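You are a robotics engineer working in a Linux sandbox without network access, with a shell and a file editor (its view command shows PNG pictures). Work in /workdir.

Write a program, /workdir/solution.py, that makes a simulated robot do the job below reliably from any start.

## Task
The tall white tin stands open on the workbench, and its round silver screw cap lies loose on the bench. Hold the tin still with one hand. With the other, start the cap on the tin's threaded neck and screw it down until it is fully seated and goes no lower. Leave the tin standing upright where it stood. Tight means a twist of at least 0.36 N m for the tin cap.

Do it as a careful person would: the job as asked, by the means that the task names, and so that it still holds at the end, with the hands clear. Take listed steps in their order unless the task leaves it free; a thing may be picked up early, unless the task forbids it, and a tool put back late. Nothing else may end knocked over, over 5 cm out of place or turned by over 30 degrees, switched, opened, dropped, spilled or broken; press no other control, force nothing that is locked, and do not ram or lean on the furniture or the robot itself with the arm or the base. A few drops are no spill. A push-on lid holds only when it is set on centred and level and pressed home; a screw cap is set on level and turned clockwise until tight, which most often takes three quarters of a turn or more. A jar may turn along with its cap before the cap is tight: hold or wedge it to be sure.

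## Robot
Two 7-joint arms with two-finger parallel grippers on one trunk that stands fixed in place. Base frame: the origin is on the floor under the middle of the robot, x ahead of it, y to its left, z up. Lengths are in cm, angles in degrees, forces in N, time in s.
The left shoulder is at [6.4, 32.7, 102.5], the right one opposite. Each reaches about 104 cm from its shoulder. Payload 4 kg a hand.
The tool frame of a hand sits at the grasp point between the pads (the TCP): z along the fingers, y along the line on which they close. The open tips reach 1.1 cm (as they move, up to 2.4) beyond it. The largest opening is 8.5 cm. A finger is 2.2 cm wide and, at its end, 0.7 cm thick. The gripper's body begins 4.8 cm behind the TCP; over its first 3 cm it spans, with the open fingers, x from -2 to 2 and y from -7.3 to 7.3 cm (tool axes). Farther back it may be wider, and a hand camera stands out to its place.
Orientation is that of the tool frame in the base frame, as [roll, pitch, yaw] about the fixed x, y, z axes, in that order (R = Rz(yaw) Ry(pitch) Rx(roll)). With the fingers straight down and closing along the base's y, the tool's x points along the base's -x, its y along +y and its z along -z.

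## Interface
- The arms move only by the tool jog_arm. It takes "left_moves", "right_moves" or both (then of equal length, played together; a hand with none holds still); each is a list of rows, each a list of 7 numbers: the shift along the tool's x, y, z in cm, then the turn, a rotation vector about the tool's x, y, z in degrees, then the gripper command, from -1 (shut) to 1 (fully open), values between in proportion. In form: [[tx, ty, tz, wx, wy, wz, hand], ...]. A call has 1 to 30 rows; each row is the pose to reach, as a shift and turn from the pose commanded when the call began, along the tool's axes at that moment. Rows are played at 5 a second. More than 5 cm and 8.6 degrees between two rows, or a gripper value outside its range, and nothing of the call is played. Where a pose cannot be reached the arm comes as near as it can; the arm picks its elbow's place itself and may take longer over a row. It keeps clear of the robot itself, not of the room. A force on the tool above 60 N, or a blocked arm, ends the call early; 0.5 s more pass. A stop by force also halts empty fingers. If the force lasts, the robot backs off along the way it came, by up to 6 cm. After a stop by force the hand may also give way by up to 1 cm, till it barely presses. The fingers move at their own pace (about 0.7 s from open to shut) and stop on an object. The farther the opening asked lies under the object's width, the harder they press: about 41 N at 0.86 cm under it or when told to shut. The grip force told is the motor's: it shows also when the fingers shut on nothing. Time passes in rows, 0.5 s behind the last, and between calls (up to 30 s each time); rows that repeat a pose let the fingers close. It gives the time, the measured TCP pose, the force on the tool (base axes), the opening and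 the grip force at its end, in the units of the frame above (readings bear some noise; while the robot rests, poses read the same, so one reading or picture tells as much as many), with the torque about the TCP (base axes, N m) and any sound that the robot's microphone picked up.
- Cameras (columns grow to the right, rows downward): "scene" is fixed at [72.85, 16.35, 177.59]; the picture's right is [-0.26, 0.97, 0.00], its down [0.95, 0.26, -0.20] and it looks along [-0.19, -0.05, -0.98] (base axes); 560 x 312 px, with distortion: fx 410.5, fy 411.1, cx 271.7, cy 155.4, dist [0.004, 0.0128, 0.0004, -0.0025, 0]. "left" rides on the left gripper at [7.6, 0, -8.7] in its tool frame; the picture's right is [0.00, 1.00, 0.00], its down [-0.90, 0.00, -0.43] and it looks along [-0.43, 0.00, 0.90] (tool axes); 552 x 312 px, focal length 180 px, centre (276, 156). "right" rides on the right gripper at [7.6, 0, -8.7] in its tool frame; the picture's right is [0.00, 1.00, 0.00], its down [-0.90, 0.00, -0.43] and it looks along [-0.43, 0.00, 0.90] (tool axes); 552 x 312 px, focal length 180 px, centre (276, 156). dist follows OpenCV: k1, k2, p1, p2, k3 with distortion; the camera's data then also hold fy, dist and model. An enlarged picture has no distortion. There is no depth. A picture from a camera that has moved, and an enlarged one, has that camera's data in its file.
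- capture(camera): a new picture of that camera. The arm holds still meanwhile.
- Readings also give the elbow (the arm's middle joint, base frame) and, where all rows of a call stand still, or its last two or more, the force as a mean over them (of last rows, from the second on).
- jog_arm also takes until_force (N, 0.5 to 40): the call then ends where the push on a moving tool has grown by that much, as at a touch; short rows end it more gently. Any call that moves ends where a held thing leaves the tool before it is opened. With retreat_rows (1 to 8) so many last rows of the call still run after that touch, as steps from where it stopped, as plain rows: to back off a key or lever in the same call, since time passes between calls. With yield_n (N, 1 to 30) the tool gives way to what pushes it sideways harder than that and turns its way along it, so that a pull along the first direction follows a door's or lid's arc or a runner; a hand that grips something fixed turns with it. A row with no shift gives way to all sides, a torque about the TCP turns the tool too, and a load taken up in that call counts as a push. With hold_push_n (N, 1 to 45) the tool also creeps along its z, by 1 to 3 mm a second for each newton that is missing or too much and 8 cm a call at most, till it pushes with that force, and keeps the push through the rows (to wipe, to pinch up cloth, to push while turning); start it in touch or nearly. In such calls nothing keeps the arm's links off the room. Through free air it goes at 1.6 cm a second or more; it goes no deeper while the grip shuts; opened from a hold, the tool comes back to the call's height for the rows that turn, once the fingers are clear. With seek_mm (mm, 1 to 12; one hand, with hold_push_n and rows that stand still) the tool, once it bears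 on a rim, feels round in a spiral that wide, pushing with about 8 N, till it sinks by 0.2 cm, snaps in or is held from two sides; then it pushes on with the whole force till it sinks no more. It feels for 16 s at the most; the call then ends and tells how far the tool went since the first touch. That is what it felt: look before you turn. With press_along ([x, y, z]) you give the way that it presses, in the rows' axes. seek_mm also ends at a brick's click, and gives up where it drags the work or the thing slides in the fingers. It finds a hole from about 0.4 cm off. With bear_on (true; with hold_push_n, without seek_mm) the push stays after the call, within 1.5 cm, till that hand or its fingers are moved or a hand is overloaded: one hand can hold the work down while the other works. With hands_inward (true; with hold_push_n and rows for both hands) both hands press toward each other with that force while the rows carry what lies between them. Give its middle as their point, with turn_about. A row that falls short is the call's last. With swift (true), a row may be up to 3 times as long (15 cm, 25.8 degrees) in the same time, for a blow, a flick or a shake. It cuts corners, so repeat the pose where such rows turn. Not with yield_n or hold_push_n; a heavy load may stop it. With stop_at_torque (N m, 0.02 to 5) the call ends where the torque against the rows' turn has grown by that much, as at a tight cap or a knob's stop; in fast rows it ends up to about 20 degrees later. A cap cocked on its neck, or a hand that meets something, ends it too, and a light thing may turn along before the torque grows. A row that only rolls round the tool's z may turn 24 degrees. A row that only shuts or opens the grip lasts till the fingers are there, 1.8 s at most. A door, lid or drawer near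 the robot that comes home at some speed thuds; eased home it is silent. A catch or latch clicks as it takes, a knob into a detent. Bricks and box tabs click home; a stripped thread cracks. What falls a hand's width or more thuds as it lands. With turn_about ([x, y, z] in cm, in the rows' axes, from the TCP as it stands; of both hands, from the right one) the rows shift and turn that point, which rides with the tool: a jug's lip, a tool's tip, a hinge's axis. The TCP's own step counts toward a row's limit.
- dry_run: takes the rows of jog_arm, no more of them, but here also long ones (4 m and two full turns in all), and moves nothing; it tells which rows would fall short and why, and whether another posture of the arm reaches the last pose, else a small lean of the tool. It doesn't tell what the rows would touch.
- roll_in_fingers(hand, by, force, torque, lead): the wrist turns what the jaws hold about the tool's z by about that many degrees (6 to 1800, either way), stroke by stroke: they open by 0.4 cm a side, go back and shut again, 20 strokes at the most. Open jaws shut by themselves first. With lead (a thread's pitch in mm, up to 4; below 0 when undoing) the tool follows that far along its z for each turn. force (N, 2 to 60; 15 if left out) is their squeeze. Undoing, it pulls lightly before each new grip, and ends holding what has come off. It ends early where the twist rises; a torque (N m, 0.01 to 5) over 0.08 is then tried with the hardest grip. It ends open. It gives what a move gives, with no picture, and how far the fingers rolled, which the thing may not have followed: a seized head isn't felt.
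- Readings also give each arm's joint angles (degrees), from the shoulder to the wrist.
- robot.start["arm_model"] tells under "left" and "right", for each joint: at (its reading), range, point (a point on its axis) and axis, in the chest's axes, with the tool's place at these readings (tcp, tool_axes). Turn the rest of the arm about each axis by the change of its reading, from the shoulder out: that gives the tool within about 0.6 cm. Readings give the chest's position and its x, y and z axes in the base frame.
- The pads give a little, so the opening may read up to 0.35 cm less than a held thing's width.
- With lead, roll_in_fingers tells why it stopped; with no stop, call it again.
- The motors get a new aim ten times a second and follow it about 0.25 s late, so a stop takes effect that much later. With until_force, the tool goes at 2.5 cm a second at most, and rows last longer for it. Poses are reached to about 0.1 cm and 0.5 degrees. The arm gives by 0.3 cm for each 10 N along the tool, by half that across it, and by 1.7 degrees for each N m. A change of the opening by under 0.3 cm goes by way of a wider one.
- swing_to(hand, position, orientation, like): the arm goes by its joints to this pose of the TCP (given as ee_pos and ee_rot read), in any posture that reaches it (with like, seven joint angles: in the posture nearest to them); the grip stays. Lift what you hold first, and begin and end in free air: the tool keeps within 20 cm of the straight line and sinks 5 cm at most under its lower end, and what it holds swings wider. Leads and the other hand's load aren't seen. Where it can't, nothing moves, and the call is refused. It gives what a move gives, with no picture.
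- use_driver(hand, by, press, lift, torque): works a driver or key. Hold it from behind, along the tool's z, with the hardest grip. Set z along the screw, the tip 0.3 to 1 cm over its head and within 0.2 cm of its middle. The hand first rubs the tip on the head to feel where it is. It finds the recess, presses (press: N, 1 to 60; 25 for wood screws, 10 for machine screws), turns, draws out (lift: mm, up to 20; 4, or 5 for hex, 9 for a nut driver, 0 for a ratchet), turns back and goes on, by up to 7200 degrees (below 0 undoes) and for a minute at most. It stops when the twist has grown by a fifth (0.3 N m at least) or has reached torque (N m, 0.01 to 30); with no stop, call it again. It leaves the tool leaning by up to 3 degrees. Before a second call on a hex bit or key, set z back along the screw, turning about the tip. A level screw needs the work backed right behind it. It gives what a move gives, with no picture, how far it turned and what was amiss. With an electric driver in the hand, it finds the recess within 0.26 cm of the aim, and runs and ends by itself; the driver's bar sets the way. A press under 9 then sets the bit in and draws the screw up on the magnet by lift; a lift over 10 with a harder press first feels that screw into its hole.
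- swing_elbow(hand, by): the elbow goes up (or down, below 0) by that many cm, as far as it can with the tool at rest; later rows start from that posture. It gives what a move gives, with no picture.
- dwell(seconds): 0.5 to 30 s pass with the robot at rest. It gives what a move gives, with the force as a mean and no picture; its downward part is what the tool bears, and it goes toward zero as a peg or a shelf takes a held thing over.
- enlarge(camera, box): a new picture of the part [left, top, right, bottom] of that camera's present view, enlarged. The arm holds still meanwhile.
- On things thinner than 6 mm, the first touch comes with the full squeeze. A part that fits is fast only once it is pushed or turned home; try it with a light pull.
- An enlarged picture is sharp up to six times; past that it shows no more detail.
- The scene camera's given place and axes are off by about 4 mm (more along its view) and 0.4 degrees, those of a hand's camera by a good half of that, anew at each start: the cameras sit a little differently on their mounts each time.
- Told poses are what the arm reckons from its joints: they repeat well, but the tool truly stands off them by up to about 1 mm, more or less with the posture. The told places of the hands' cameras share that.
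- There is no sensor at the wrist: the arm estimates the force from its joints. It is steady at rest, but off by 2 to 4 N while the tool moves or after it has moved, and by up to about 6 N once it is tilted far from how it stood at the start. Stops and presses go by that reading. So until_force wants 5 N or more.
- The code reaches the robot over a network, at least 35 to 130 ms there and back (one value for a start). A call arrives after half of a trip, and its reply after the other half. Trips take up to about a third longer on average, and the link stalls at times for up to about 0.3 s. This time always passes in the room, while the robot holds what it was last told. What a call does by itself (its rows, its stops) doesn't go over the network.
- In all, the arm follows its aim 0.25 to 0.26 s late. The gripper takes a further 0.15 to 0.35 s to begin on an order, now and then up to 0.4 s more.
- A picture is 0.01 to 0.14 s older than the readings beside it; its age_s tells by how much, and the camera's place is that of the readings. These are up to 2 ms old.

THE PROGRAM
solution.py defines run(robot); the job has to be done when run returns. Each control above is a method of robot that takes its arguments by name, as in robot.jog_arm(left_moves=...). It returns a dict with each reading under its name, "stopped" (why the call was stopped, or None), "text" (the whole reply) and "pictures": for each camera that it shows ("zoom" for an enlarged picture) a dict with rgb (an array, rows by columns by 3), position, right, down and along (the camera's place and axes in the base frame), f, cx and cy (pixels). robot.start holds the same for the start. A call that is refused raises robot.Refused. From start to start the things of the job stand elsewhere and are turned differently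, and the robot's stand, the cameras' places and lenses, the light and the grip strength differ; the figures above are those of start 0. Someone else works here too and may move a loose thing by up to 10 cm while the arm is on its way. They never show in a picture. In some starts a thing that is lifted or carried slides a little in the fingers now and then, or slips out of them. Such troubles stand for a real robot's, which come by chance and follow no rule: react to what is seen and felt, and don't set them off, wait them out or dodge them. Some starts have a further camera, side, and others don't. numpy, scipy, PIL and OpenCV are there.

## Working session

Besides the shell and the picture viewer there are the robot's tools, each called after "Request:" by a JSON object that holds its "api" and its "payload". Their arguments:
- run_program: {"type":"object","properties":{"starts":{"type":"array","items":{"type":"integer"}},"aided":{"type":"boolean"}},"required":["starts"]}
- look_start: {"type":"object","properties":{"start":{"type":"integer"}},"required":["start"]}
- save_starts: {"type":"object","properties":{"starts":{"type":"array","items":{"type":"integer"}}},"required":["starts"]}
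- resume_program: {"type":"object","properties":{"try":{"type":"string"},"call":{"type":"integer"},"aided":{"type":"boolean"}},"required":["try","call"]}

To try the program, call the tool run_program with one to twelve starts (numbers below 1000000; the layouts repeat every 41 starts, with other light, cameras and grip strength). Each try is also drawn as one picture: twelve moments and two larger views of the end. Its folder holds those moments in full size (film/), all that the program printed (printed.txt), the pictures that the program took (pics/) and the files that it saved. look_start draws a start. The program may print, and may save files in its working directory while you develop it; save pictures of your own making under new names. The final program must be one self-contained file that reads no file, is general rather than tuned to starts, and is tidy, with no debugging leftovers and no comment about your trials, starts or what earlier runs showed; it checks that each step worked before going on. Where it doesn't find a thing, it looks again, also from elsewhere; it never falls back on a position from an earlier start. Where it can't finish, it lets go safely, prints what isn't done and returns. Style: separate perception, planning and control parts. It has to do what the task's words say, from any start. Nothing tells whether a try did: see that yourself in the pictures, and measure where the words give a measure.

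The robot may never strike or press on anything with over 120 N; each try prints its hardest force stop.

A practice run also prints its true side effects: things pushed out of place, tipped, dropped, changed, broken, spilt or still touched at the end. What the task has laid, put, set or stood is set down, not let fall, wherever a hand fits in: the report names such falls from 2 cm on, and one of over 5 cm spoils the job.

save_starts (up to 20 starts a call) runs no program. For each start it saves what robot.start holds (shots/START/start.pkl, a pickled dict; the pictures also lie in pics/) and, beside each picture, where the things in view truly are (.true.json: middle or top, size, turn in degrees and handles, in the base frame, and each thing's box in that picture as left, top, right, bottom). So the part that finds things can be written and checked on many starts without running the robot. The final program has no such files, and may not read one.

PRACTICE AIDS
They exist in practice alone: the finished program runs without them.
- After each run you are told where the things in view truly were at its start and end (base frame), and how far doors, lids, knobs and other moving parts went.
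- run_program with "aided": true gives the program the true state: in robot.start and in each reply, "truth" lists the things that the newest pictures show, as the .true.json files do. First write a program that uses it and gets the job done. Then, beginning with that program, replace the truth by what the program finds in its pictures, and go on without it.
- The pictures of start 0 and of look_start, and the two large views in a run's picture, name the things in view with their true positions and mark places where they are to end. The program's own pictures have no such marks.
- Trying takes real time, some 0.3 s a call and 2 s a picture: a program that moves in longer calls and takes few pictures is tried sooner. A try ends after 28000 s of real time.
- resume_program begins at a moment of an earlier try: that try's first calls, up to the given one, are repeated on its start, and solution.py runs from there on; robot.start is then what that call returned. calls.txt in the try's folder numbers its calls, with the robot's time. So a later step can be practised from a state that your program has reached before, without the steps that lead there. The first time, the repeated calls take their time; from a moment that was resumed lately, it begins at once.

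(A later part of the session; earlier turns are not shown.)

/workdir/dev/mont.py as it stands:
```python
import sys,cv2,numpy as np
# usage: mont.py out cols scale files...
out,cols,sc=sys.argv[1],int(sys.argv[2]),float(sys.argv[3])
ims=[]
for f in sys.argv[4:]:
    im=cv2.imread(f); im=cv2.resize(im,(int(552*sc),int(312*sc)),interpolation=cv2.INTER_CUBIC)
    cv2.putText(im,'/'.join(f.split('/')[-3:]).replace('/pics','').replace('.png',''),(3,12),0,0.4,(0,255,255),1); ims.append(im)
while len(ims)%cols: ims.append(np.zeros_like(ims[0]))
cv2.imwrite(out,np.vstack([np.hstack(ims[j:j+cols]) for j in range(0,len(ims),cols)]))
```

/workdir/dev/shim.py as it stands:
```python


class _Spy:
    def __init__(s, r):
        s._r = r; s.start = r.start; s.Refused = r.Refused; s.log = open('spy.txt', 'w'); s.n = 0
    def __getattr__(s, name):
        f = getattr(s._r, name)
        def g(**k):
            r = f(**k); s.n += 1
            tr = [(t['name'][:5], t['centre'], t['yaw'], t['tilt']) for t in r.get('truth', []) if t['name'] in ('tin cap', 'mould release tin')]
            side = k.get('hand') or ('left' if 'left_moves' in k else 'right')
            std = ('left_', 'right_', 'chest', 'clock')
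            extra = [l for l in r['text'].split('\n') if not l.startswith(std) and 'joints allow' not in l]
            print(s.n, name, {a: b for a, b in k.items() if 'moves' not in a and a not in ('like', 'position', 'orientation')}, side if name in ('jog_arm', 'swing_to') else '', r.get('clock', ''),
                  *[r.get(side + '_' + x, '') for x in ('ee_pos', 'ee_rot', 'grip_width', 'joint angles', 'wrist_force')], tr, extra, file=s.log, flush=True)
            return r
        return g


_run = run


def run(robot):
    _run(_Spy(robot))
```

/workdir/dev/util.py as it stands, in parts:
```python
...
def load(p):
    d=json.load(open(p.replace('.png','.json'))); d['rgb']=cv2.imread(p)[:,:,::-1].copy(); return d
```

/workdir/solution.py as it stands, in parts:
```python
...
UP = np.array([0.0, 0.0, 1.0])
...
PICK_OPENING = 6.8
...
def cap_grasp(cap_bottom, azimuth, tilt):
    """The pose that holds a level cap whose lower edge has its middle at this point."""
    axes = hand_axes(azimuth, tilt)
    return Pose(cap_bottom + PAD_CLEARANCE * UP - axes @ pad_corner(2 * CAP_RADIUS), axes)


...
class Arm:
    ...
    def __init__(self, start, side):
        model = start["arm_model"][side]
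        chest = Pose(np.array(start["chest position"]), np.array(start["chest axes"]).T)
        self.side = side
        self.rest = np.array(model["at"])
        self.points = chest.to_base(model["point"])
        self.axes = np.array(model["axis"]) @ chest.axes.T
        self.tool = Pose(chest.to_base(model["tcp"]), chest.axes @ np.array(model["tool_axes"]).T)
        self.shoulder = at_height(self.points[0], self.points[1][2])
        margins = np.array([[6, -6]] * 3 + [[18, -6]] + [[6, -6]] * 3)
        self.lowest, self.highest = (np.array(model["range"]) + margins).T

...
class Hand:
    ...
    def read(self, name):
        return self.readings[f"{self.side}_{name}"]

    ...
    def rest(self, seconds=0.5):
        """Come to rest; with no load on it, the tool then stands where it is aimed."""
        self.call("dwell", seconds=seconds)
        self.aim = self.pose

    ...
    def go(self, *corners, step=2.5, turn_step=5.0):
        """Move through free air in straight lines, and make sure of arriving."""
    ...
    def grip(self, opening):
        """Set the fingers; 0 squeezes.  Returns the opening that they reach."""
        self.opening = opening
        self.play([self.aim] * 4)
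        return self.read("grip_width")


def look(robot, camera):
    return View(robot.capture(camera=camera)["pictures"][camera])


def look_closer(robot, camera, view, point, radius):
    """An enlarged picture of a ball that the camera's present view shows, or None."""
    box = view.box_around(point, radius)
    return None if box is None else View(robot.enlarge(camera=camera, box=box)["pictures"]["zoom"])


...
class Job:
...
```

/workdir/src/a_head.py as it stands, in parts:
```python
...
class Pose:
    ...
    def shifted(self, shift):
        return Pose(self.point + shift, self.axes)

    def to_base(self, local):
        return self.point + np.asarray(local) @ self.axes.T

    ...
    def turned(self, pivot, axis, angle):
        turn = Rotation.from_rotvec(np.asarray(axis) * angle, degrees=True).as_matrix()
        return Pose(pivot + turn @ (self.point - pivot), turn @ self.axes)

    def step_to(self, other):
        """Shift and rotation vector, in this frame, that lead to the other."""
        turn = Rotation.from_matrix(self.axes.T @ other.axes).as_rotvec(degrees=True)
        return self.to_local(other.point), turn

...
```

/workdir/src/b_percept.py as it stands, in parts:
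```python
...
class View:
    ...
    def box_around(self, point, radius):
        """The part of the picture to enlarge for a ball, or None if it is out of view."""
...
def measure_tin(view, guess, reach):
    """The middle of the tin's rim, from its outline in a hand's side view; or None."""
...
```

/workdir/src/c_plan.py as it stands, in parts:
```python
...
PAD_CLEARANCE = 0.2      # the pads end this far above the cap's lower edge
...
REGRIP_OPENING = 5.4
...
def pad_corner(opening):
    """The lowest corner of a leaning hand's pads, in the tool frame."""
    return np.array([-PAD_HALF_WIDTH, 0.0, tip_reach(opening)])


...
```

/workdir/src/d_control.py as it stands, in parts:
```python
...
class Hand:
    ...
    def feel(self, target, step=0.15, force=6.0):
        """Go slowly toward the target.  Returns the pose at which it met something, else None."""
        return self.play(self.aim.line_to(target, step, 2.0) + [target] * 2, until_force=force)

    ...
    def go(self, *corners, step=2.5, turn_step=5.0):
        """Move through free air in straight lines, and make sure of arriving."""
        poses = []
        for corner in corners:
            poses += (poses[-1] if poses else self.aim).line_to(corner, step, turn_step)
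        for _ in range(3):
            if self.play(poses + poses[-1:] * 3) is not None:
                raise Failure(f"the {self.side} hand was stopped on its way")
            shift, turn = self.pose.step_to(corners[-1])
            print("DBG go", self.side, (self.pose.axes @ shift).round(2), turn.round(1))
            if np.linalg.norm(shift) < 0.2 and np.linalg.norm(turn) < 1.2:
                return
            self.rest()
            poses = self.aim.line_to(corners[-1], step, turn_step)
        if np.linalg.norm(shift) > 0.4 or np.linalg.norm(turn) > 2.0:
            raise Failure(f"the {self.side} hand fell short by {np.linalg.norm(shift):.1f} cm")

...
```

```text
DBG go left [-0.01 -0.02 -0.01] [-0. -0.  0.]

start 11: the program ran to its end; ended at 249 s after 134 calls; force stops 0; side effects: none; picture: runs/011_start11/film.png
truly, at the start (base frame, cm): mould release tin middle [67.5, 2.5, 86.1], turned -45.0 degrees
truly, at the end (base frame, cm): mould release tin middle [67.3, 2.5, 86.1], turned -54.0 degrees; tin cap middle [67.3, 2.5, 93.8], turned 92.0 degrees; good bin middle [67.2, 47.4, 81.0], turned -43.0 degrees; batch card middle [96.9, 0.0, 78.0], turned -42.0 degrees; raw component middle [94.1, 35.7, 78.7], turned -38.0 degrees; reject bin middle [58.0, 56.6, 81.0], turned -45.0 degrees; raw component middle [97.8, 32.1, 78.7], turned -44.0 degrees; ink pad middle [85.9, 49.9, 78.8], turned -45.0 degrees
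truly, parts that move: second near bristle tuft turns from 0 (shut) to 50 (open) degrees: -0 at the start, -0 to -0 on the way, -0 at the end
.05 -0.04  0.01] [-0.2  0.   0. ]
DBG tin [67.29  2.52 94.18] 0.75
DBG pads [0.1  0.34]
DBG go left [ 0.01  0.01 -0.03] [-0.2 -0.  -0. ]
DBG hold [67.46  2.66 94.18] 8.19
DBG tin [67.31  2.52 94.18] 0.68
DBG go right [-0.03  0.03 -0.07] [ 0.3  0.2 -0. ]
DBG neck Circle(centre=array([67.71623975,  2.78788641, 94.18123411]), radius=1.5066811041857249, share=0.9666666666666667) [67.71470442  2.78545691 94.25794235]
DBG go right [-0.09  0.07 -0.07] [-0.  -0.2 -0.1]
DBG neck Circle(centre=array([67.83969301,  2.5481944 , 94.18123411]), radius=1.5011291950487449, share=0.9333333333333333) [67.83918173  2.54800018 94.19424677]
DBG go right [-0.1   0.05  0.01] [ 0.  -0.2 -0. ]
DBG neck Circle(centre=array([67.7770001 ,  2.34708461, 94.18123411]), radius=1.4959470835241182, share=0.9222222222222223) [67.77888846  2.34612846 94.13450264]
DBG neck fit [67.53  2.53  0.28 -0.15] [ 0.   -0.01 -0.    0.02 -0.   -0.01]
DBG go right [-0.1   0.08 -0.03] [ 0.3 -0.4 -0. ]
DBG go right [-0.02  0.08 -0.03] [ 0.  -0.1 -0. ]
DBG cap high [78.49 -9.23 77.98]
DBG go right [-0.09  0.05 -0.05] [ 0.  -0.1 -0. ]
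DBG cap low [78.47 -9.18 77.98]
DBG go right [-0.15  0.07 -0.1 ] [ 0.  -0.1 -0. ]
DBG bench 77.9512757909028
DBG go right [-0.05  0.03  0.08] [ 0.  -0.1 -0. ]
DBG width 4.01 33.5
DBG go right [-0.01  0.07  0.04] [ 0.  -0.1 -0. ]
DBG go right [ 0.   -0.01  0.01] [ 0.  -0.1 -0. ]
DBG go right [-0.02  0.03  0.04] [ 0.  -0.1 -0.1]
DBG go right [-0.03  0.01  0.04] [ 0.  -0.1 -0.1]
DBG seek [-0.05  0.26 -0.75]
DBG depth 0.9553946228108288
DBG stroke 0 False -9 1.08 [-0.15  0.12] [ 0.2  -0.28] [8.0, -4.3, 11.9]
DBG go right [ 0.65 -0.7   0.73] [-0.5 -1.  -0.2]
DBG go right [ 0.11 -0.09  0.27] [-0.6 -0.  -0.2]
DBG go right [0.03 0.05 0.03] [ 0.  -0.  -0.3]
DBG stroke 1 False -10 1.17 [-0.13  0.41] [0.04 0.24] [3.5, 1.3, 2.3]
DBG go right [-0.01  0.   -0.03] [ 0.4 -0.   0. ]
DBG stroke 2 False -9 1.2 [-0.23  0.12] [-0.03 -0.08] [3.6, -0.2, 2.8]
DBG go right [-0.    0.06 -0.  ] [-0.2  0.4 -0.2]
DBG stroke 3 False -10 1.23 [0.11 0.5 ] [0.04 0.16] [1.6, 0.3, 4.1]
DBG go right [-0.   -0.02 -0.01] [ 0.1 -0.   0.1]
DBG stroke 4 True 7 1.25 [-0.1   0.11] [ 0.01 -0.21] [1.2, 1.3, -0.2]
DBG go right [ 0.03 -0.05  0.02] [-0.1  0.1  0.1]
DBG stroke 5 True 7 1.33 [-0.43  0.05] [-0.29 -0.16] [2.7, 0.8, 1.0]
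DBG go right [-0.07  0.04  0.07] [ 0.1  0.1 -0.1]
DBG go right [-0.07  0.07  0.  ] [-0.2 -0.  -0. ]
DBG go left [-0.05  0.02  0.  ] [-0.  0. -0.]
DBG go left [-0.02  0.02  0.03] [ 0.1  0.  -0. ]

start 12: the program ran to its end; ended at 221 s after 122 calls; force stops 0; side effects: none; picture: runs/011_start12/film.png
truly, at the start (base frame, cm): mould release tin middle [67.5, 16.6, 86.1], turned -45.0 degrees
truly, at the end (base frame, cm): mould release tin middle [67.4, 16.5, 86.1], turned -44.0 degrees; tin cap middle [67.4, 16.5, 93.8], turned 66.0 degrees; good bin middle [67.2, 61.5, 81.0], turned -43.0 degrees; batch card middle [96.9, 14.1, 78.0], turned -42.0 degrees; raw component middle [94.1, 49.9, 78.7], turned -38.0 degrees
truly, parts that move: first near bristle tuft turns from 0 (shut) to 50 (open) degrees: 0 at the start, 0 to 0 on the way, 0 at the end; second near bristle tuft turns from 0 (shut) to 50 (open) degrees: -0 at the start, -0 to -0 on the way, -0 at the end; first near bristle tips slides from 0 (shut) to 28 (open) mm: -0 at the start, -0 to -0 on the way, -0 at the end; second near bristle tips slides from 0 (shut) to 28 (open) mm: -0 at the start, -0 to -0 on the way, -0 at the end
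[ 0.01 -0.01 -0.02] [-0.1 -0.  -0. ]
DBG tin [67.5  16.61 94.34] 0.86
DBG pads [-0.22  0.26]
DBG go left [-0.02 -0.02 -0.01] [-0. -0. -0.]
DBG tin [67.5  16.61 94.39] 0.8
DBG pads [-0.2   0.29]
DBG go left [ 0.01 -0.02  0.05] [-0.1 -0.   0. ]
DBG hold [67.53 16.64 94.39] 8.09
DBG tin [67.48 16.59 94.38] 0.68
DBG go right [-0.1  -0.04 -0.  ] [ 0.4  0.1 -0.2]
DBG neck Circle(centre=array([67.5807297 , 16.79787557, 94.39241958]), radius=1.4868708519985485, share=0.9333333333333333) [67.58047124 16.80253674 94.24029914]
DBG go right [-0.13  0.01 -0.05] [ 0.2  0.  -0. ]
DBG neck Circle(centre=array([67.77075565, 16.77808817, 94.39241958]), radius=1.4887919445209254, share=0.9111111111111111) [67.77399851 16.7810851  94.2621984 ]
DBG go right [-0.05  0.01  0.01] [-0.2 -0.3 -0.1]
DBG neck Circle(centre=array([67.86036331, 16.61163609, 94.39241958]), radius=1.4854860782053525, share=0.8888888888888888) [67.86759701 16.61184748 94.22380462]
DBG neck fit [6.763e+01 1.657e+01 2.300e-01 5.000e-02] [ 0.    0.01 -0.01 -0.01  0.01  0.  ]
DBG go right [-0.08  0.01 -0.07] [ 0.3 -0.3  0.1]
DBG go right [-0.02  0.   -0.07] [ 0.2 -0.2 -0.1]
DBG cap high [78.55  4.86 78.19]
DBG go right [-0.14  0.03 -0.01] [ 0.3 -0.2 -0.2]
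DBG cap low [78.54  4.87 78.19]
DBG go right [-0.15  0.04 -0.07] [ 0.2 -0.2 -0.1]
DBG bench 77.9412757909028
DBG go right [0.05 0.01 0.08] [-0.  -0.1  0.2]
DBG width 3.96 27.4
DBG go right [ 0.02 -0.02  0.02] [-0.  -0.1  0.2]
DBG go right [ 0.07 -0.    0.03] [-0.  -0.1  0.2]
DBG go right [0.05 0.07 0.03] [-0.3  0.   0.2]
DBG go right [0.06 0.04 0.04] [-0.2 -0.1  0.2]
DBG seek [-0.29 -0.33 -0.73]
DBG depth 0.9453946228108236
DBG stroke 0 False -1 0.99 [ 0.22 -0.27] [0.21 0.31] [2.9, -3.2, 9.7]
DBG go right [ 0.36 -0.17  0.84] [-0.7 -0.3 -0.5]
DBG go right [ 0.02 -0.07  0.28] [-0.2  0.1  0.1]
DBG go right [-0.02  0.03  0.03] [-0.2  0.1  0.1]
DBG stroke 1 False -2 1.08 [ 0.22 -0.35] [ 0.13 -0.04] [-0.6, -1.9, 2.2]
DBG go right [-0.03  0.09  0.02] [-0.2  0.   0.1]
DBG stroke 2 False -2 1.16 [ 0.17 -0.27] [ 0.02 -0.  ] [-1.1, -1.8, 3.1]
DBG go right [-0.   -0.05  0.06] [-0.1  0.2 -0.2]
DBG stroke 3 True 38 1.18 [-0.12 -0.47] [-0.24 -0.24] [0.6, 0.8, 0.3]
DBG go right [ 0.04 -0.07  0.02] [-0.1  0.1  0.2]
DBG stroke 4 True 64 1.17 [ 0.02 -0.29] [-0.04 -0.15] [-0.3, -2.4, 0.8]
DBG go right [-0.01  0.03  0.04] [-0.1 -0.1 -0. ]
DBG go right [-0.04  0.01 -0.01] [-0.2 -0.1  0.3]
DBG go left [-0.03 -0.02 -0.01] [ 0.  0. -0.]
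DBG go left [-0.03  0.   -0.  ] [ 0.  0. -0.]
```

```bash
cd /workdir; for s in 1 2 3 4 5 7 8 9 10 11 12; do echo -n "$s: "; grep seek_mm runs/011_start$s/spy.txt | sed 's/.*\] right//; s/.*press_along[^}]*}//' | sed 's/\[[^]]*\] \[[^]]*\] \[(.*)\] \[/ [/' | cut -c1-330; done; echo; tail -5 runs/011_start6/spy.txt | cut -c1-520; echo; grep -n "tin c" runs/011_start9/spy.txt | sed -n 38,54p | awk '{print}' | sed 's/\[[-0-9., ]*\] \[[-0-9., ]*\] \[(/[(/' | cut -c1-230
```

```text
1:  right 101.5 [66.69, 9.06, 95.92] [179.2, -40.6, 44.3] 4.0  ['the right tool went since the first touch: [-0.37, 0.06, 0.1]']
2:  right 102.2 [66.93, 9.19, 95.82] [179.0, -40.6, 43.0] 3.97  ['the right tool went since the first touch: [-0.17, 0.14, -0.01]']
3:  right 88.1 [70.41, -8.45, 95.86] [-179.8, -40.1, 31.8] 3.96  ['the right tool went since the first touch: [-0.25, -0.09, -0.89]', 'stopped in row 3 (right hand): it sank and bears again, or is held from two sides; the commanded pose is now the measured one']
4:  right 87.2 [70.48, 5.44, 95.86] [179.4, -40.5, 43.0] 4.0  ['the right tool went since the first touch: [-0.1, -0.16, -0.89]', 'stopped in row 3 (right hand): it sank and bears again, or is held from two sides; the commanded pose is now the measured one']
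5:  right 95.6 [49.42, -35.95, 95.94] [179.1, -25.1, 7.3] 4.0  ['the right tool went since the first touch: [0.0, 0.18, 0.09]']
7:  right 102.8 [67.39, 9.1, 95.92] [-179.1, -40.3, 43.1] 4.0  ['the right tool went since the first touch: [0.35, 0.05, 0.06]']
8:  right 96.6 [67.2, 9.09, 96.01] [-179.5, -40.6, 43.7] 4.0  ['the right tool went since the first touch: [0.16, 0.06, 0.03]']
9:  right 85.2 [70.76, 5.48, 96.03] [179.2, -40.3, 42.7] 4.0  ['the right tool went since the first touch: [0.24, -0.09, -0.67]', 'stopped in row 3 (right hand): it sank and bears again, or is held from two sides; the commanded pose is now the measured one']
10:  right 93.4 [77.86, 5.87, 95.92] [-179.4, -40.5, 44.0] 4.0  ['the right tool went since the first touch: [0.15, 0.25, 0.0]']
11:  right 98.0 [66.9, 2.42, 95.87] [178.1, -40.6, 38.8] 4.01  ['the right tool went since the first touch: [-0.16, 0.3, 0.02]']
12:  right 98.0 [66.86, 15.73, 95.87] [178.9, -41.0, 48.4] 3.96  ['the right tool went since the first touch: [-0.24, -0.26, 0.0]']

39 capture {'camera': 'right'}        [('mould', [67.5, 2.4, 86.1], -46.0, 0), ('tin c', [78.5, -9.1, 78.8], -45.0, 0)] ['taken']
40 enlarge {'camera': 'right', 'box': [199, 153, 354, 240]}        [('mould', [67.5, 2.4, 86.1], -46.0, 0), ('tin c', [78.5, -9.1, 78.8], -45.0, 0)] ['3.56 times; it has an f, cx and cy of its own']
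41 jog_arm {} right 71.5 [77.77, -9.43, 85.07] [180.0, -39.9, 17.5] 4.0 [21.4, 49.8, 5.5, 81.8, -19.1, 9.1, 16.0] [0.4, -0.3, -1.2] [('mould', [67.5, 2.4, 86.1], -46.0, 0), ('tin c', [78.4, -9.2, 83.3], -45.0, 0)] []
42 jog_arm {} right 74.4 [73.15, -10.74, 98.96] [-180.0, -40.2, 17.5] 0.0 [25.8, 33.5, 11.8, 85.4, -16.0, 22.0, 11.9] [-1.7, 0.3, 0.0] [('mould', [67.5, 2.4, 86.1], -46.0, 0), ('tin c', [75.8, -11.5, 78.7], -160.0, 180)] ['heard: thud', 'stopped in row 12 (right hand): the held thing left the tool; the commanded pose is now the measured one']
43 dwell {'seconds': 0.5}  75.5 [73.15, -10.75, 98.93] [-180.0, -40.1, 17.5] 0.0 [25.8, 33.5, 11.8, 85.4, -16.0, 22.2, 11.9] [-1.4, 0.2, -0.6] [('mould', [67.5, 2.4, 86.1], -46.0, 0), ('tin c', [75.8, -11.5, 78.7], -160.0, 180)] []

43:43 enlarge {'camera': 'left', 'box': [176, 20, 382, 137]}        [('mould', [71.1, 6.0, 86.1], -46.0, 0), ('tin c', [77.3, -7.4, 97.9], -45.0, 0)] ['2.67 times; it has an f, cx and cy of its own']
44:44 jog_arm {} right 74.7 [70.54, 5.52, 99.76] [-179.9, -40.1, 43.1] 4.0 [('mould', [71.1, 6.0, 86.1], -46.0, 0), ('tin c', [70.9, 5.8, 98.1], -21.0, 4)] []
45:45 jog_arm {} right 76.5 [70.52, 5.54, 97.5] [-179.9, -40.1, 43.1] 4.0 [('mould', [71.1, 6.0, 86.1], -46.0, 0), ('tin c', [70.9, 5.9, 95.9], -21.0, 4)] []
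46:46 enlarge {'camera': 'right', 'box': [198, 153, 352, 240]}        [('mould', [71.1, 6.0, 86.1], -46.0, 0), ('tin c', [70.9, 5.9, 95.9], -21.0, 4)] ['3.58 times; it has an f, cx and cy of its own']
47:47 enlarge {'camera': 'left', 'box': [176, 20, 382, 137]}        [('mould', [71.1, 6.0, 86.1], -46.0, 0), ('tin c', [70.9, 5.9, 95.9], -21.0, 4)] ['2.67 times; it has an f, cx and cy of its own']
48:48 jog_arm {'hold_push_n': 8.0, 'seek_mm': 5.0, 'press_along': [-0.6427876096865394, -1.15945114849888e-16, 0.7660444431189781]} right 85.2 [70.76, 5.48, 96.03] [179.2, -40.3, 42.7] 4.0 [('mould', [71.1, 5.8, 86.1], -46.0, 0), 
49:49 dwell {'seconds': 0.5}  86.2 [70.75, 5.51, 96.07] [179.2, -40.4, 42.8] 4.0 [('mould', [71.1, 5.9, 86.1], -46.0, 0), ('tin c', [71.1, 5.8, 94.4], -22.0, 4)] []
50:50 enlarge {'camera': 'left', 'box': [176, 20, 382, 137]}        [('mould', [71.1, 5.9, 86.1], -46.0, 0), ('tin c', [71.1, 5.8, 94.4], -22.0, 4)] ['2.67 times; it has an f, cx and cy of its own']
51:51 jog_arm {'stop_at_torque': 0.8} right 92.0 [70.56, 6.05, 95.9] [-180.0, -40.5, -9.4] 4.0 [('mould', [71.0, 5.9, 86.1], -46.0, 0), ('tin c', [71.0, 6.0, 94.3], -73.0, 4)] []
52:52 dwell {'seconds': 0.5}  93.1 [70.56, 6.05, 95.9] [-180.0, -40.5, -9.4] 4.0 [('mould', [71.0, 5.9, 86.1], -46.0, 0), ('tin c', [71.0, 6.0, 94.3], -73.0, 4)] []
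53:53 dwell {'seconds': 0.5}  94.2 [70.56, 6.06, 95.89] [-180.0, -40.5, -9.4] 4.0 [('mould', [71.0, 5.9, 86.1], -46.0, 0), ('tin c', [71.0, 6.0, 94.3], -73.0, 4)] []
54:54 dwell {'seconds': 0.5}  95.2 [70.56, 6.06, 95.89] [-180.0, -40.5, -9.4] 4.0 [('mould', [71.0, 5.9, 86.1], -46.0, 0), ('tin c', [71.0, 6.0, 94.3], -73.0, 4)] []
55:55 jog_arm {} right 97.0 [70.46, 6.17, 95.91] [179.9, -40.0, -9.4] 5.35 [('mould', [71.1, 5.9, 86.1], -46.0, 0), ('tin c', [71.1, 5.9, 94.1], -81.0, 0)] []
56:56 dwell {'seconds': 0.5}  98.0 [70.46, 6.17, 95.9] [179.9, -40.0, -9.4] 5.35 [('mould', [71.1, 5.9, 86.1], -46.0, 0), ('tin c', [71.1, 5.9, 94.1], -81.0, 0)] []
57:57 dwell {'seconds': 0.5}  99.1 [70.46, 6.17, 95.9] [179.9, -40.0, -9.4] 5.35 [('mould', [71.1, 5.9, 86.1], -46.0, 0), ('tin c', [71.1, 5.9, 94.1], -81.0, 0)] []
58:58 dwell {'seconds': 0.5}  100.1 [70.46, 6.17, 95.9] [179.9, -40.0, -9.4] 5.35 [('mould', [71.1, 5.9, 86.1], -46.0, 0), ('tin c', [71.1, 5.9, 94.1], -81.0, 0)] []
59:59 dwell {'seconds': 0.5}  101.2 [70.46, 6.17, 95.9] [179.9, -40.0, -9.4] 5.35 [('mould', [71.1, 5.9, 86.1], -46.0, 0), ('tin c', [71.1, 5.9, 94.1], -81.0, 0)] []
```

```bash
cd /workdir && cat > dev/mk.py <<'EOF'
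# usage: mk.py test.py START  -> solution.py = sources + spy + test (for resumed runs)
import sys,pickle,os
src=''.join(open('/workdir/src/'+f).read() for f in sorted(os.listdir('/workdir/src')) if f.endswith('.py'))
st=pickle.load(open(f'/workdir/shots/{int(sys.argv[2])%41}/start.pkl','rb'))
import json,numpy as np
model=json.loads(json.dumps(st['arm_model'],default=lambda a:a.tolist()))
shim=open('/workdir/dev/shim.py').read().replace("s.start = r.start","s.start = dict(r.start); s.start.setdefault('arm_model', MODEL)")
open('/workdir/solution.py','w').write(src+'\nMODEL='+repr(model)+'\n'+open(sys.argv[1]).read()+shim)
print(model['right']['range'])
EOF
cat > /tmp/t1.py <<'EOF'
def run(robot):
    job=Job(robot); hand=job.hands['right']; hand.rest()
    look(robot,'scene'); v=look(robot,'right')
    cap=np.array([75.8,-11.5,78.0])
    look_closer(robot,'scene',look(robot,'scene'),cap,5)
    look_closer(robot,'right',v,cap+1.5*UP,3.5)
    hand.grip(PICK_OPENING)
    for tilt,rise in ((40,4.5),(25,4.5),(55,4.5)):
        hand.go(cap_grasp(cap+rise*UP,17,tilt))
        v=look(robot,'right'); look_closer(robot,'right',v,cap+1.5*UP,3.5)
EOF
python3 dev/mk.py /tmp/t1.py 6
```

```text
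[[-175.0, 175.0], [-126.0, 126.0], [-175.0, 175.0], [2.0, 145.0], [-175.0, 175.0], [-117.0, 117.0], [-175.0, 175.0]]
```

Request:
{"api": "resume_program", "payload": {"try": "011_start6", "call": 43, "aided": true}}

```text
start 6: the program ran to its end; ended at 87 s after 16 calls; force stops 0; side effects: release tin is still touched; picture: runs/012_start6/film.png
truly, at the start (base frame, cm): mould release tin middle [67.5, 2.5, 86.1], turned -45.0 degrees
truly, at the end (base frame, cm): mould release tin middle [67.5, 2.4, 86.1], turned -46.0 degrees; tin cap middle [75.8, -11.5, 78.7], turned -160.0 degrees; batch card middle [96.9, 0.0, 78.0], turned -42.0 degrees; finished component middle [117.1, -8.9, 79.0], turned -44.0 degrees; raw component middle [97.8, 32.1, 78.7], turned -44.0 degrees; raw component middle [94.1, 35.7, 78.7], turned -38.0 degrees; raw component middle [101.5, 28.4, 78.7], turned -38.0 degrees; upper front blister tray middle [118.6, -7.3, 80.5], turned -45.0 degrees; blister tray middle [118.6, -7.3, 78.8], turned -45.0 degrees
DBG go right [-0.01  0.01  0.  ] [ 0.1  0.  -0. ]
DBG go right [ 0.    0.01 -0.02] [-0.1 -0.1  0. ]
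DBG go right [-0.03 -0.04  0.02] [ 0.1  0.1 -0.1]
```

```bash
cd /workdir && P=runs/012_start6/pics; ls $P | grep png | tr '\n' ' '; F=$(ls $P/*.png | tail -11); python3 dev/mont.py /tmp/m.png 3 0.95 $F shots/5/pics/000_scene.png
```

```text
056_scene.png 057_right.png 058_scene.png 059_zoom.png 060_zoom.png 063_right.png 064_zoom.png 067_right.png 068_zoom.png 070_right.png 071_zoom.png 
```

View /tmp/m.png

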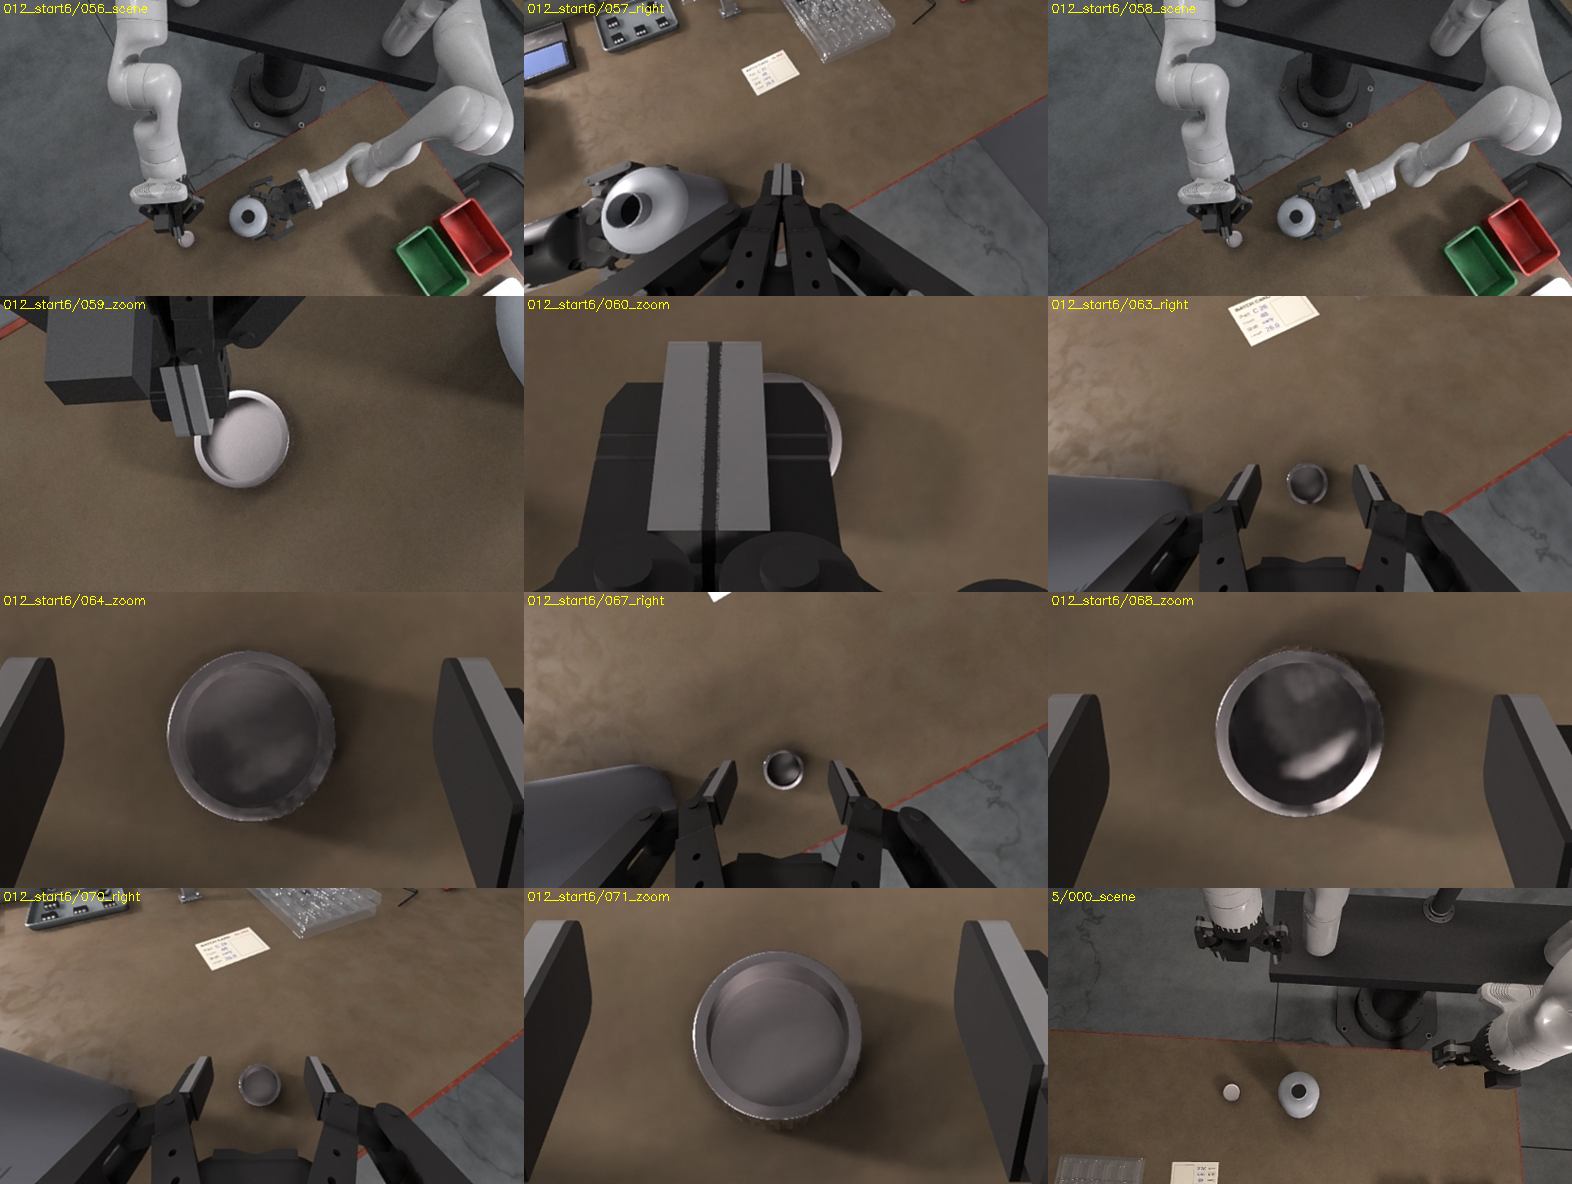

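```bash
cd /workdir && cat > dev/sides.py <<'EOF'
import glob,json,numpy as np,sys
def sides(run):
    """zoom pictures taken by the holder (camera looking roughly level)"""
    out=[]
    for p in sorted(glob.glob(run+'/pics/*_zoom.png')):
        d=json.load(open(p.replace('.png','.json')))
        if -0.6<d['along'][2]<0: out.append(p)
    return out
if __name__=='__main__':
    for r in sys.argv[2:]:
        s=sides(r); print(*[s[int(i)] for i in sys.argv[1].split(',')])
EOF
python3 dev/mont.py /tmp/m.png 4 0.75 $(python3 dev/sides.py 1,2,3,-1 runs/011_start{1,4,5,9,10,11})
```

```text
(no output)
```

View /tmp/m.png

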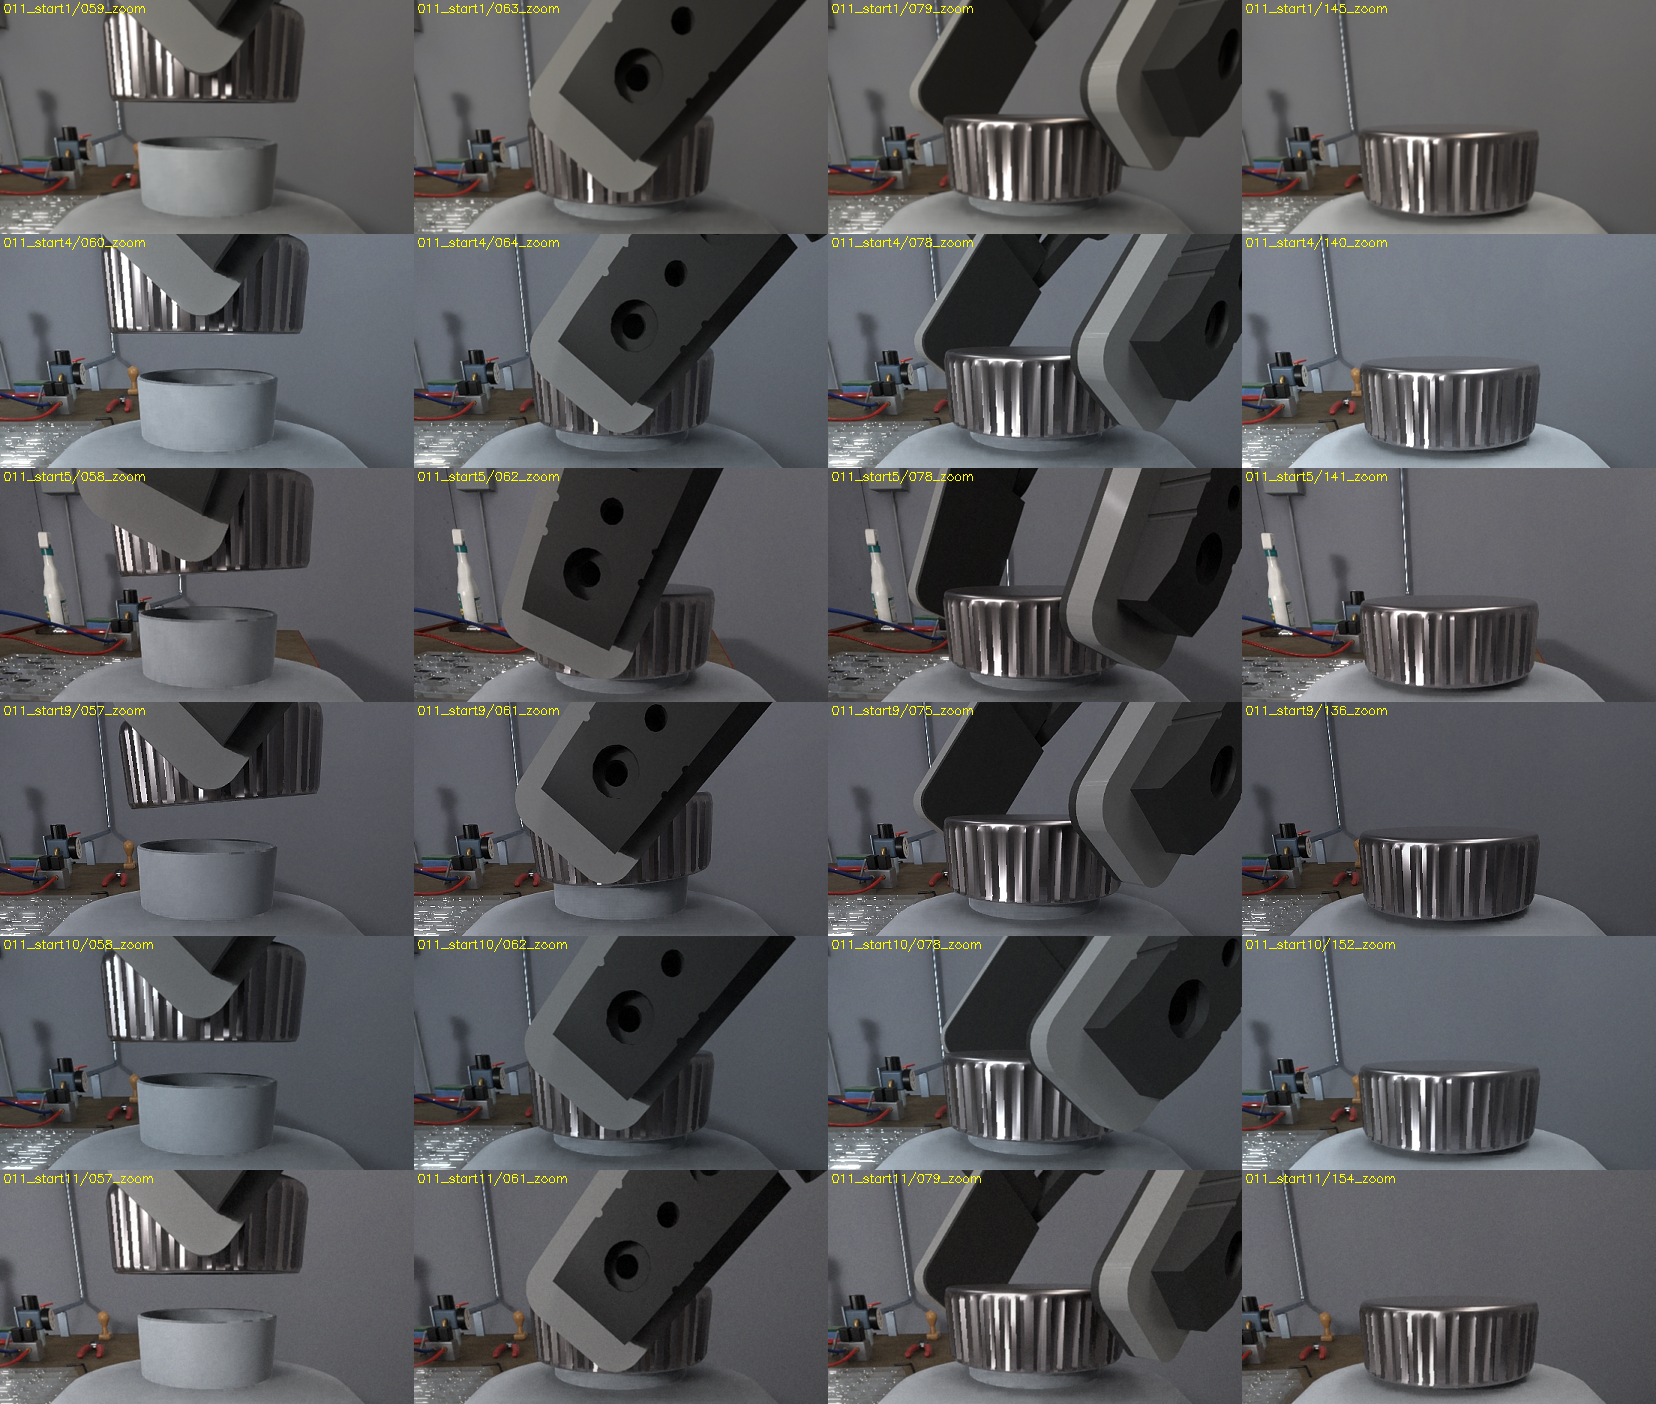

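```bash
cd /workdir && for s in 5 10 4; do grep -n "seek_mm" runs/011_start$s/spy.txt | cut -c1-20; grep "DBG tin" runs/011_start$s/printed.txt | tail -1; grep "neck fit\|bench" runs/011_start$s/printed.txt; done
cat > /tmp/t2.py <<'EOF'
import json
def run(robot):
    job=Job(robot); hand=job.hands['right']; hand.opening=0.0; hand.rest()
    hover=hand.aim; y=hover.axes[:,1]; f=np.cross(y,UP); f*=np.sign(f@hover.axes[:,0])
    bottom=hover.to_base(pad_corner(4.0))-PAD_CLEARANCE*UP
    v=look(robot,'left'); rim=measure_tin(v,bottom-0.8*UP,0.8)
    if rim is None: rim=bottom-0.8*UP
    log=[]
    def snap(tag,**k):
        r=robot.enlarge(camera='left',box=v.box_around(rim+0.4*UP,3.0))
        t=[(t['centre'],t['tilt']) for t in r['truth'] if t['name']=='tin cap']
        log.append(dict(tag=tag,rim=rim.tolist(),f=f.tolist(),truth=t,**k)); json.dump(log,open('log.json','w'))
        print(tag,k,t)
    for u,h,a in [(0,0,0),(0.4,0.3,6),(-0.5,0.3,-8),(0.7,0.6,-15),(-0.3,0.5,14),(0,-0.3,2)]:
        hand.go(hover.turned(bottom,y,a).shifted(u*f+h*UP),step=1,turn_step=3); snap('hover',u=u,h=h,a=a)
    for a in (7,-10,15,-22):
        p=hover.turned(bottom,y,a).shifted(0.5*UP)
        hand.go(p,step=1,turn_step=3)
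        touch=hand.feel(p.shifted(-3*UP)); d=hover.point[2]+0-touch.point[2]-0.8-(hover.point[2]-hover.turned(bottom,y,a).point[2])
        snap('held',a=a,depth=round(d,2))
        hand.grip(REGRIP_OPENING); hand.rest(); hand.go(hand.aim.shifted(2.5*UP),hover.shifted(1.5*UP),step=1,turn_step=3)
        snap('free',a=a)
        hand.go(hover.shifted(-1.65*UP),step=1); w=hand.grip(0.0); hand.go(hover,step=0.5); snap('lifted',w=w)
EOF
sed -i 's/^            print("DBG go".*$//' src/d_control.py; python3 - <<'EOF'
p='/workdir/src/d_control.py'; s=open(p).read().replace("step_to(corners[-1])\n\n","step_to(corners[-1])\n"); open(p,'w').write(s)
EOF
python3 dev/mk.py /tmp/t2.py 5
```

```text
49:49 jog_arm {'hold
DBG tin [ 49.39 -35.91  94.2 ] 0.71
DBG neck fit [ 4.936e+01 -3.605e+01  3.000e-02  8.000e-02] [ 0.01 -0.01 -0.01  0.02  0.   -0.01]
DBG bench 77.93275939302445
49:49 jog_arm {'hold
DBG tin [78.05  5.99 94.36] 0.67
DBG neck fit [ 7.813e+01  6.150e+00 -0.000e+00 -7.000e-02] [ 0.    0.01 -0.01 -0.01  0.01  0.  ]
DBG bench 77.94082381948415
51:51 jog_arm {'hold
DBG tin [71.1   5.99 94.29] 0.73
DBG neck fit [ 7.103e+01  5.980e+00 -4.000e-02 -6.000e-02] [ 0.    0.   -0.   -0.01  0.    0.  ]
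DBG bench 77.9808218210241
[[-175.0, 175.0], [-126.0, 126.0], [-175.0, 175.0], [2.0, 145.0], [-175.0, 175.0], [-117.0, 117.0], [-175.0, 175.0]]
```

Request:
{"api": "resume_program", "payload": {"try": "011_start5", "call": 48, "aided": true}}

```text
start 5: the program ran to its end; ended at 165 s after 62 calls; force stops 0; side effects: release tin is still touched; release tin/cap is still touched; picture: runs/013_start5/film.png
truly, at the start (base frame, cm): mould release tin middle [49.5, -36.0, 86.1], turned -90.0 degrees; tin cap middle [49.0, -52.0, 78.7], turned -90.0 degrees
truly, at the end (base frame, cm): mould release tin middle [49.4, -36.1, 86.1], turned -88.0 degrees; tin cap middle [49.6, -36.1, 95.9], turned -65.0 degrees; batch card middle [68.5, -58.5, 78.0], turned -87.0 degrees
DBG tin [ 49.38 -35.95  94.21] 0.76
hover {'u': 0, 'h': 0, 'a': 0} [([49.3, -36.0, 95.8], 3)]
hover {'u': 0.4, 'h': 0.3, 'a': 6} [([49.6, -36.0, 96.1], 3)]
hover {'u': -0.5, 'h': 0.3, 'a': -8} [([48.9, -36.1, 96.1], 11)]
hover {'u': 0.7, 'h': 0.6, 'a': -15} [([50.2, -35.9, 96.4], 18)]
hover {'u': -0.3, 'h': 0.5, 'a': 14} [([48.7, -36.1, 96.3], 11)]
hover {'u': 0, 'h': -0.3, 'a': 2} [([49.3, -36.1, 95.5], 1)]
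held {'a': 7, 'depth': np.float64(0.18)} [([49.2, -36.1, 94.8], 4)]
free {'a': 7} [([49.4, -36.1, 94.1], 0)]
lifted {'w': 4.0} [([49.4, -35.9, 95.7], 0)]
held {'a': -10, 'depth': np.float64(-0.04)} [([49.6, -35.9, 94.9], 10)]
free {'a': -10} [([49.6, -36.0, 94.3], 21)]
lifted {'w': 4.13} [([49.6, -35.9, 96.0], 21)]
held {'a': 15, 'depth': np.float64(1.1)} [([49.3, -36.0, 94.2], 7)]
free {'a': 15} [([49.4, -36.1, 94.1], 0)]
lifted {'w': 3.97} [([49.4, -36.0, 95.7], 0)]
held {'a': -22, 'depth': np.float64(0.39)} [([49.7, -36.0, 94.4], 22)]
free {'a': -22} [([49.6, -35.9, 94.3], 22)]
lifted {'w': 4.13} [([49.6, -36.1, 95.9], 20)]
```

Request:
{"api": "resume_program", "payload": {"try": "011_start10", "call": 48, "aided": true}}

```text
start 10: the program crashed; ended at 157 s after 61 calls; force stops 0; side effects: release tin is still touched; release tin/cap is still touched; picture: runs/014_start10/film.png
truly, at the start (base frame, cm): mould release tin middle [78.1, 6.0, 86.1], turned -45.0 degrees
truly, at the end (base frame, cm): mould release tin middle [78.1, 6.1, 86.1], turned -45.0 degrees; tin cap middle [77.9, 6.1, 95.9], turned -16.0 degrees; batch card middle [107.5, 3.6, 78.0], turned -42.0 degrees; raw component middle [108.4, 35.6, 78.7], turned -44.0 degrees; raw component middle [104.7, 39.3, 78.7], turned -38.0 degrees
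DBG tin [78.07  5.98 94.36] 0.7
hover {'u': 0, 'h': 0, 'a': 0} [([78.2, 6.2, 95.8], 0)]
hover {'u': 0.4, 'h': 0.3, 'a': 6} [([78.4, 6.3, 96.1], 6)]
hover {'u': -0.5, 'h': 0.3, 'a': -8} [([77.9, 5.8, 96.1], 8)]
hover {'u': 0.7, 'h': 0.6, 'a': -15} [([78.6, 6.6, 96.2], 14)]
hover {'u': -0.3, 'h': 0.5, 'a': 14} [([77.8, 5.8, 96.2], 14)]
hover {'u': 0, 'h': -0.3, 'a': 2} [([78.1, 6.2, 95.4], 2)]
held {'a': 7, 'depth': np.float64(0.7)} [([78.1, 6.0, 94.3], 7)]
free {'a': 7} [([78.1, 6.1, 94.1], 0)]
lifted {'w': 4.0} [([78.1, 6.1, 95.7], 0)]
held {'a': -10, 'depth': np.float64(0.64)} [([78.2, 6.2, 94.3], 10)]
free {'a': -10} [([78.1, 6.1, 94.1], 0)]
lifted {'w': 3.96} [([78.1, 6.1, 95.7], 0)]
held {'a': 15, 'depth': np.float64(0.44)} [([77.9, 6.0, 94.4], 15)]
free {'a': 15} [([78.1, 6.1, 94.1], 0)]
lifted {'w': 3.96} [([78.1, 6.1, 95.7], 0)]
Traceback (most recent call last):
  File "solution.py", line 903, in run
    _run(_Spy(robot))
    ~~~~^^^^^^^^^^^^^
  File "solution.py", line 874, in run
    hand.go(p,step=1,turn_step=3)
    ~~~~~~~^^^^^^^^^^^^^^^^^^^^^^
  File "solution.py", line 633, in go
    raise Failure(f"the {self.side} hand fell short by {np.linalg.norm(shift):.1f} cm")
<run_path>.Failure: the right hand fell short by 0.7 cm
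```

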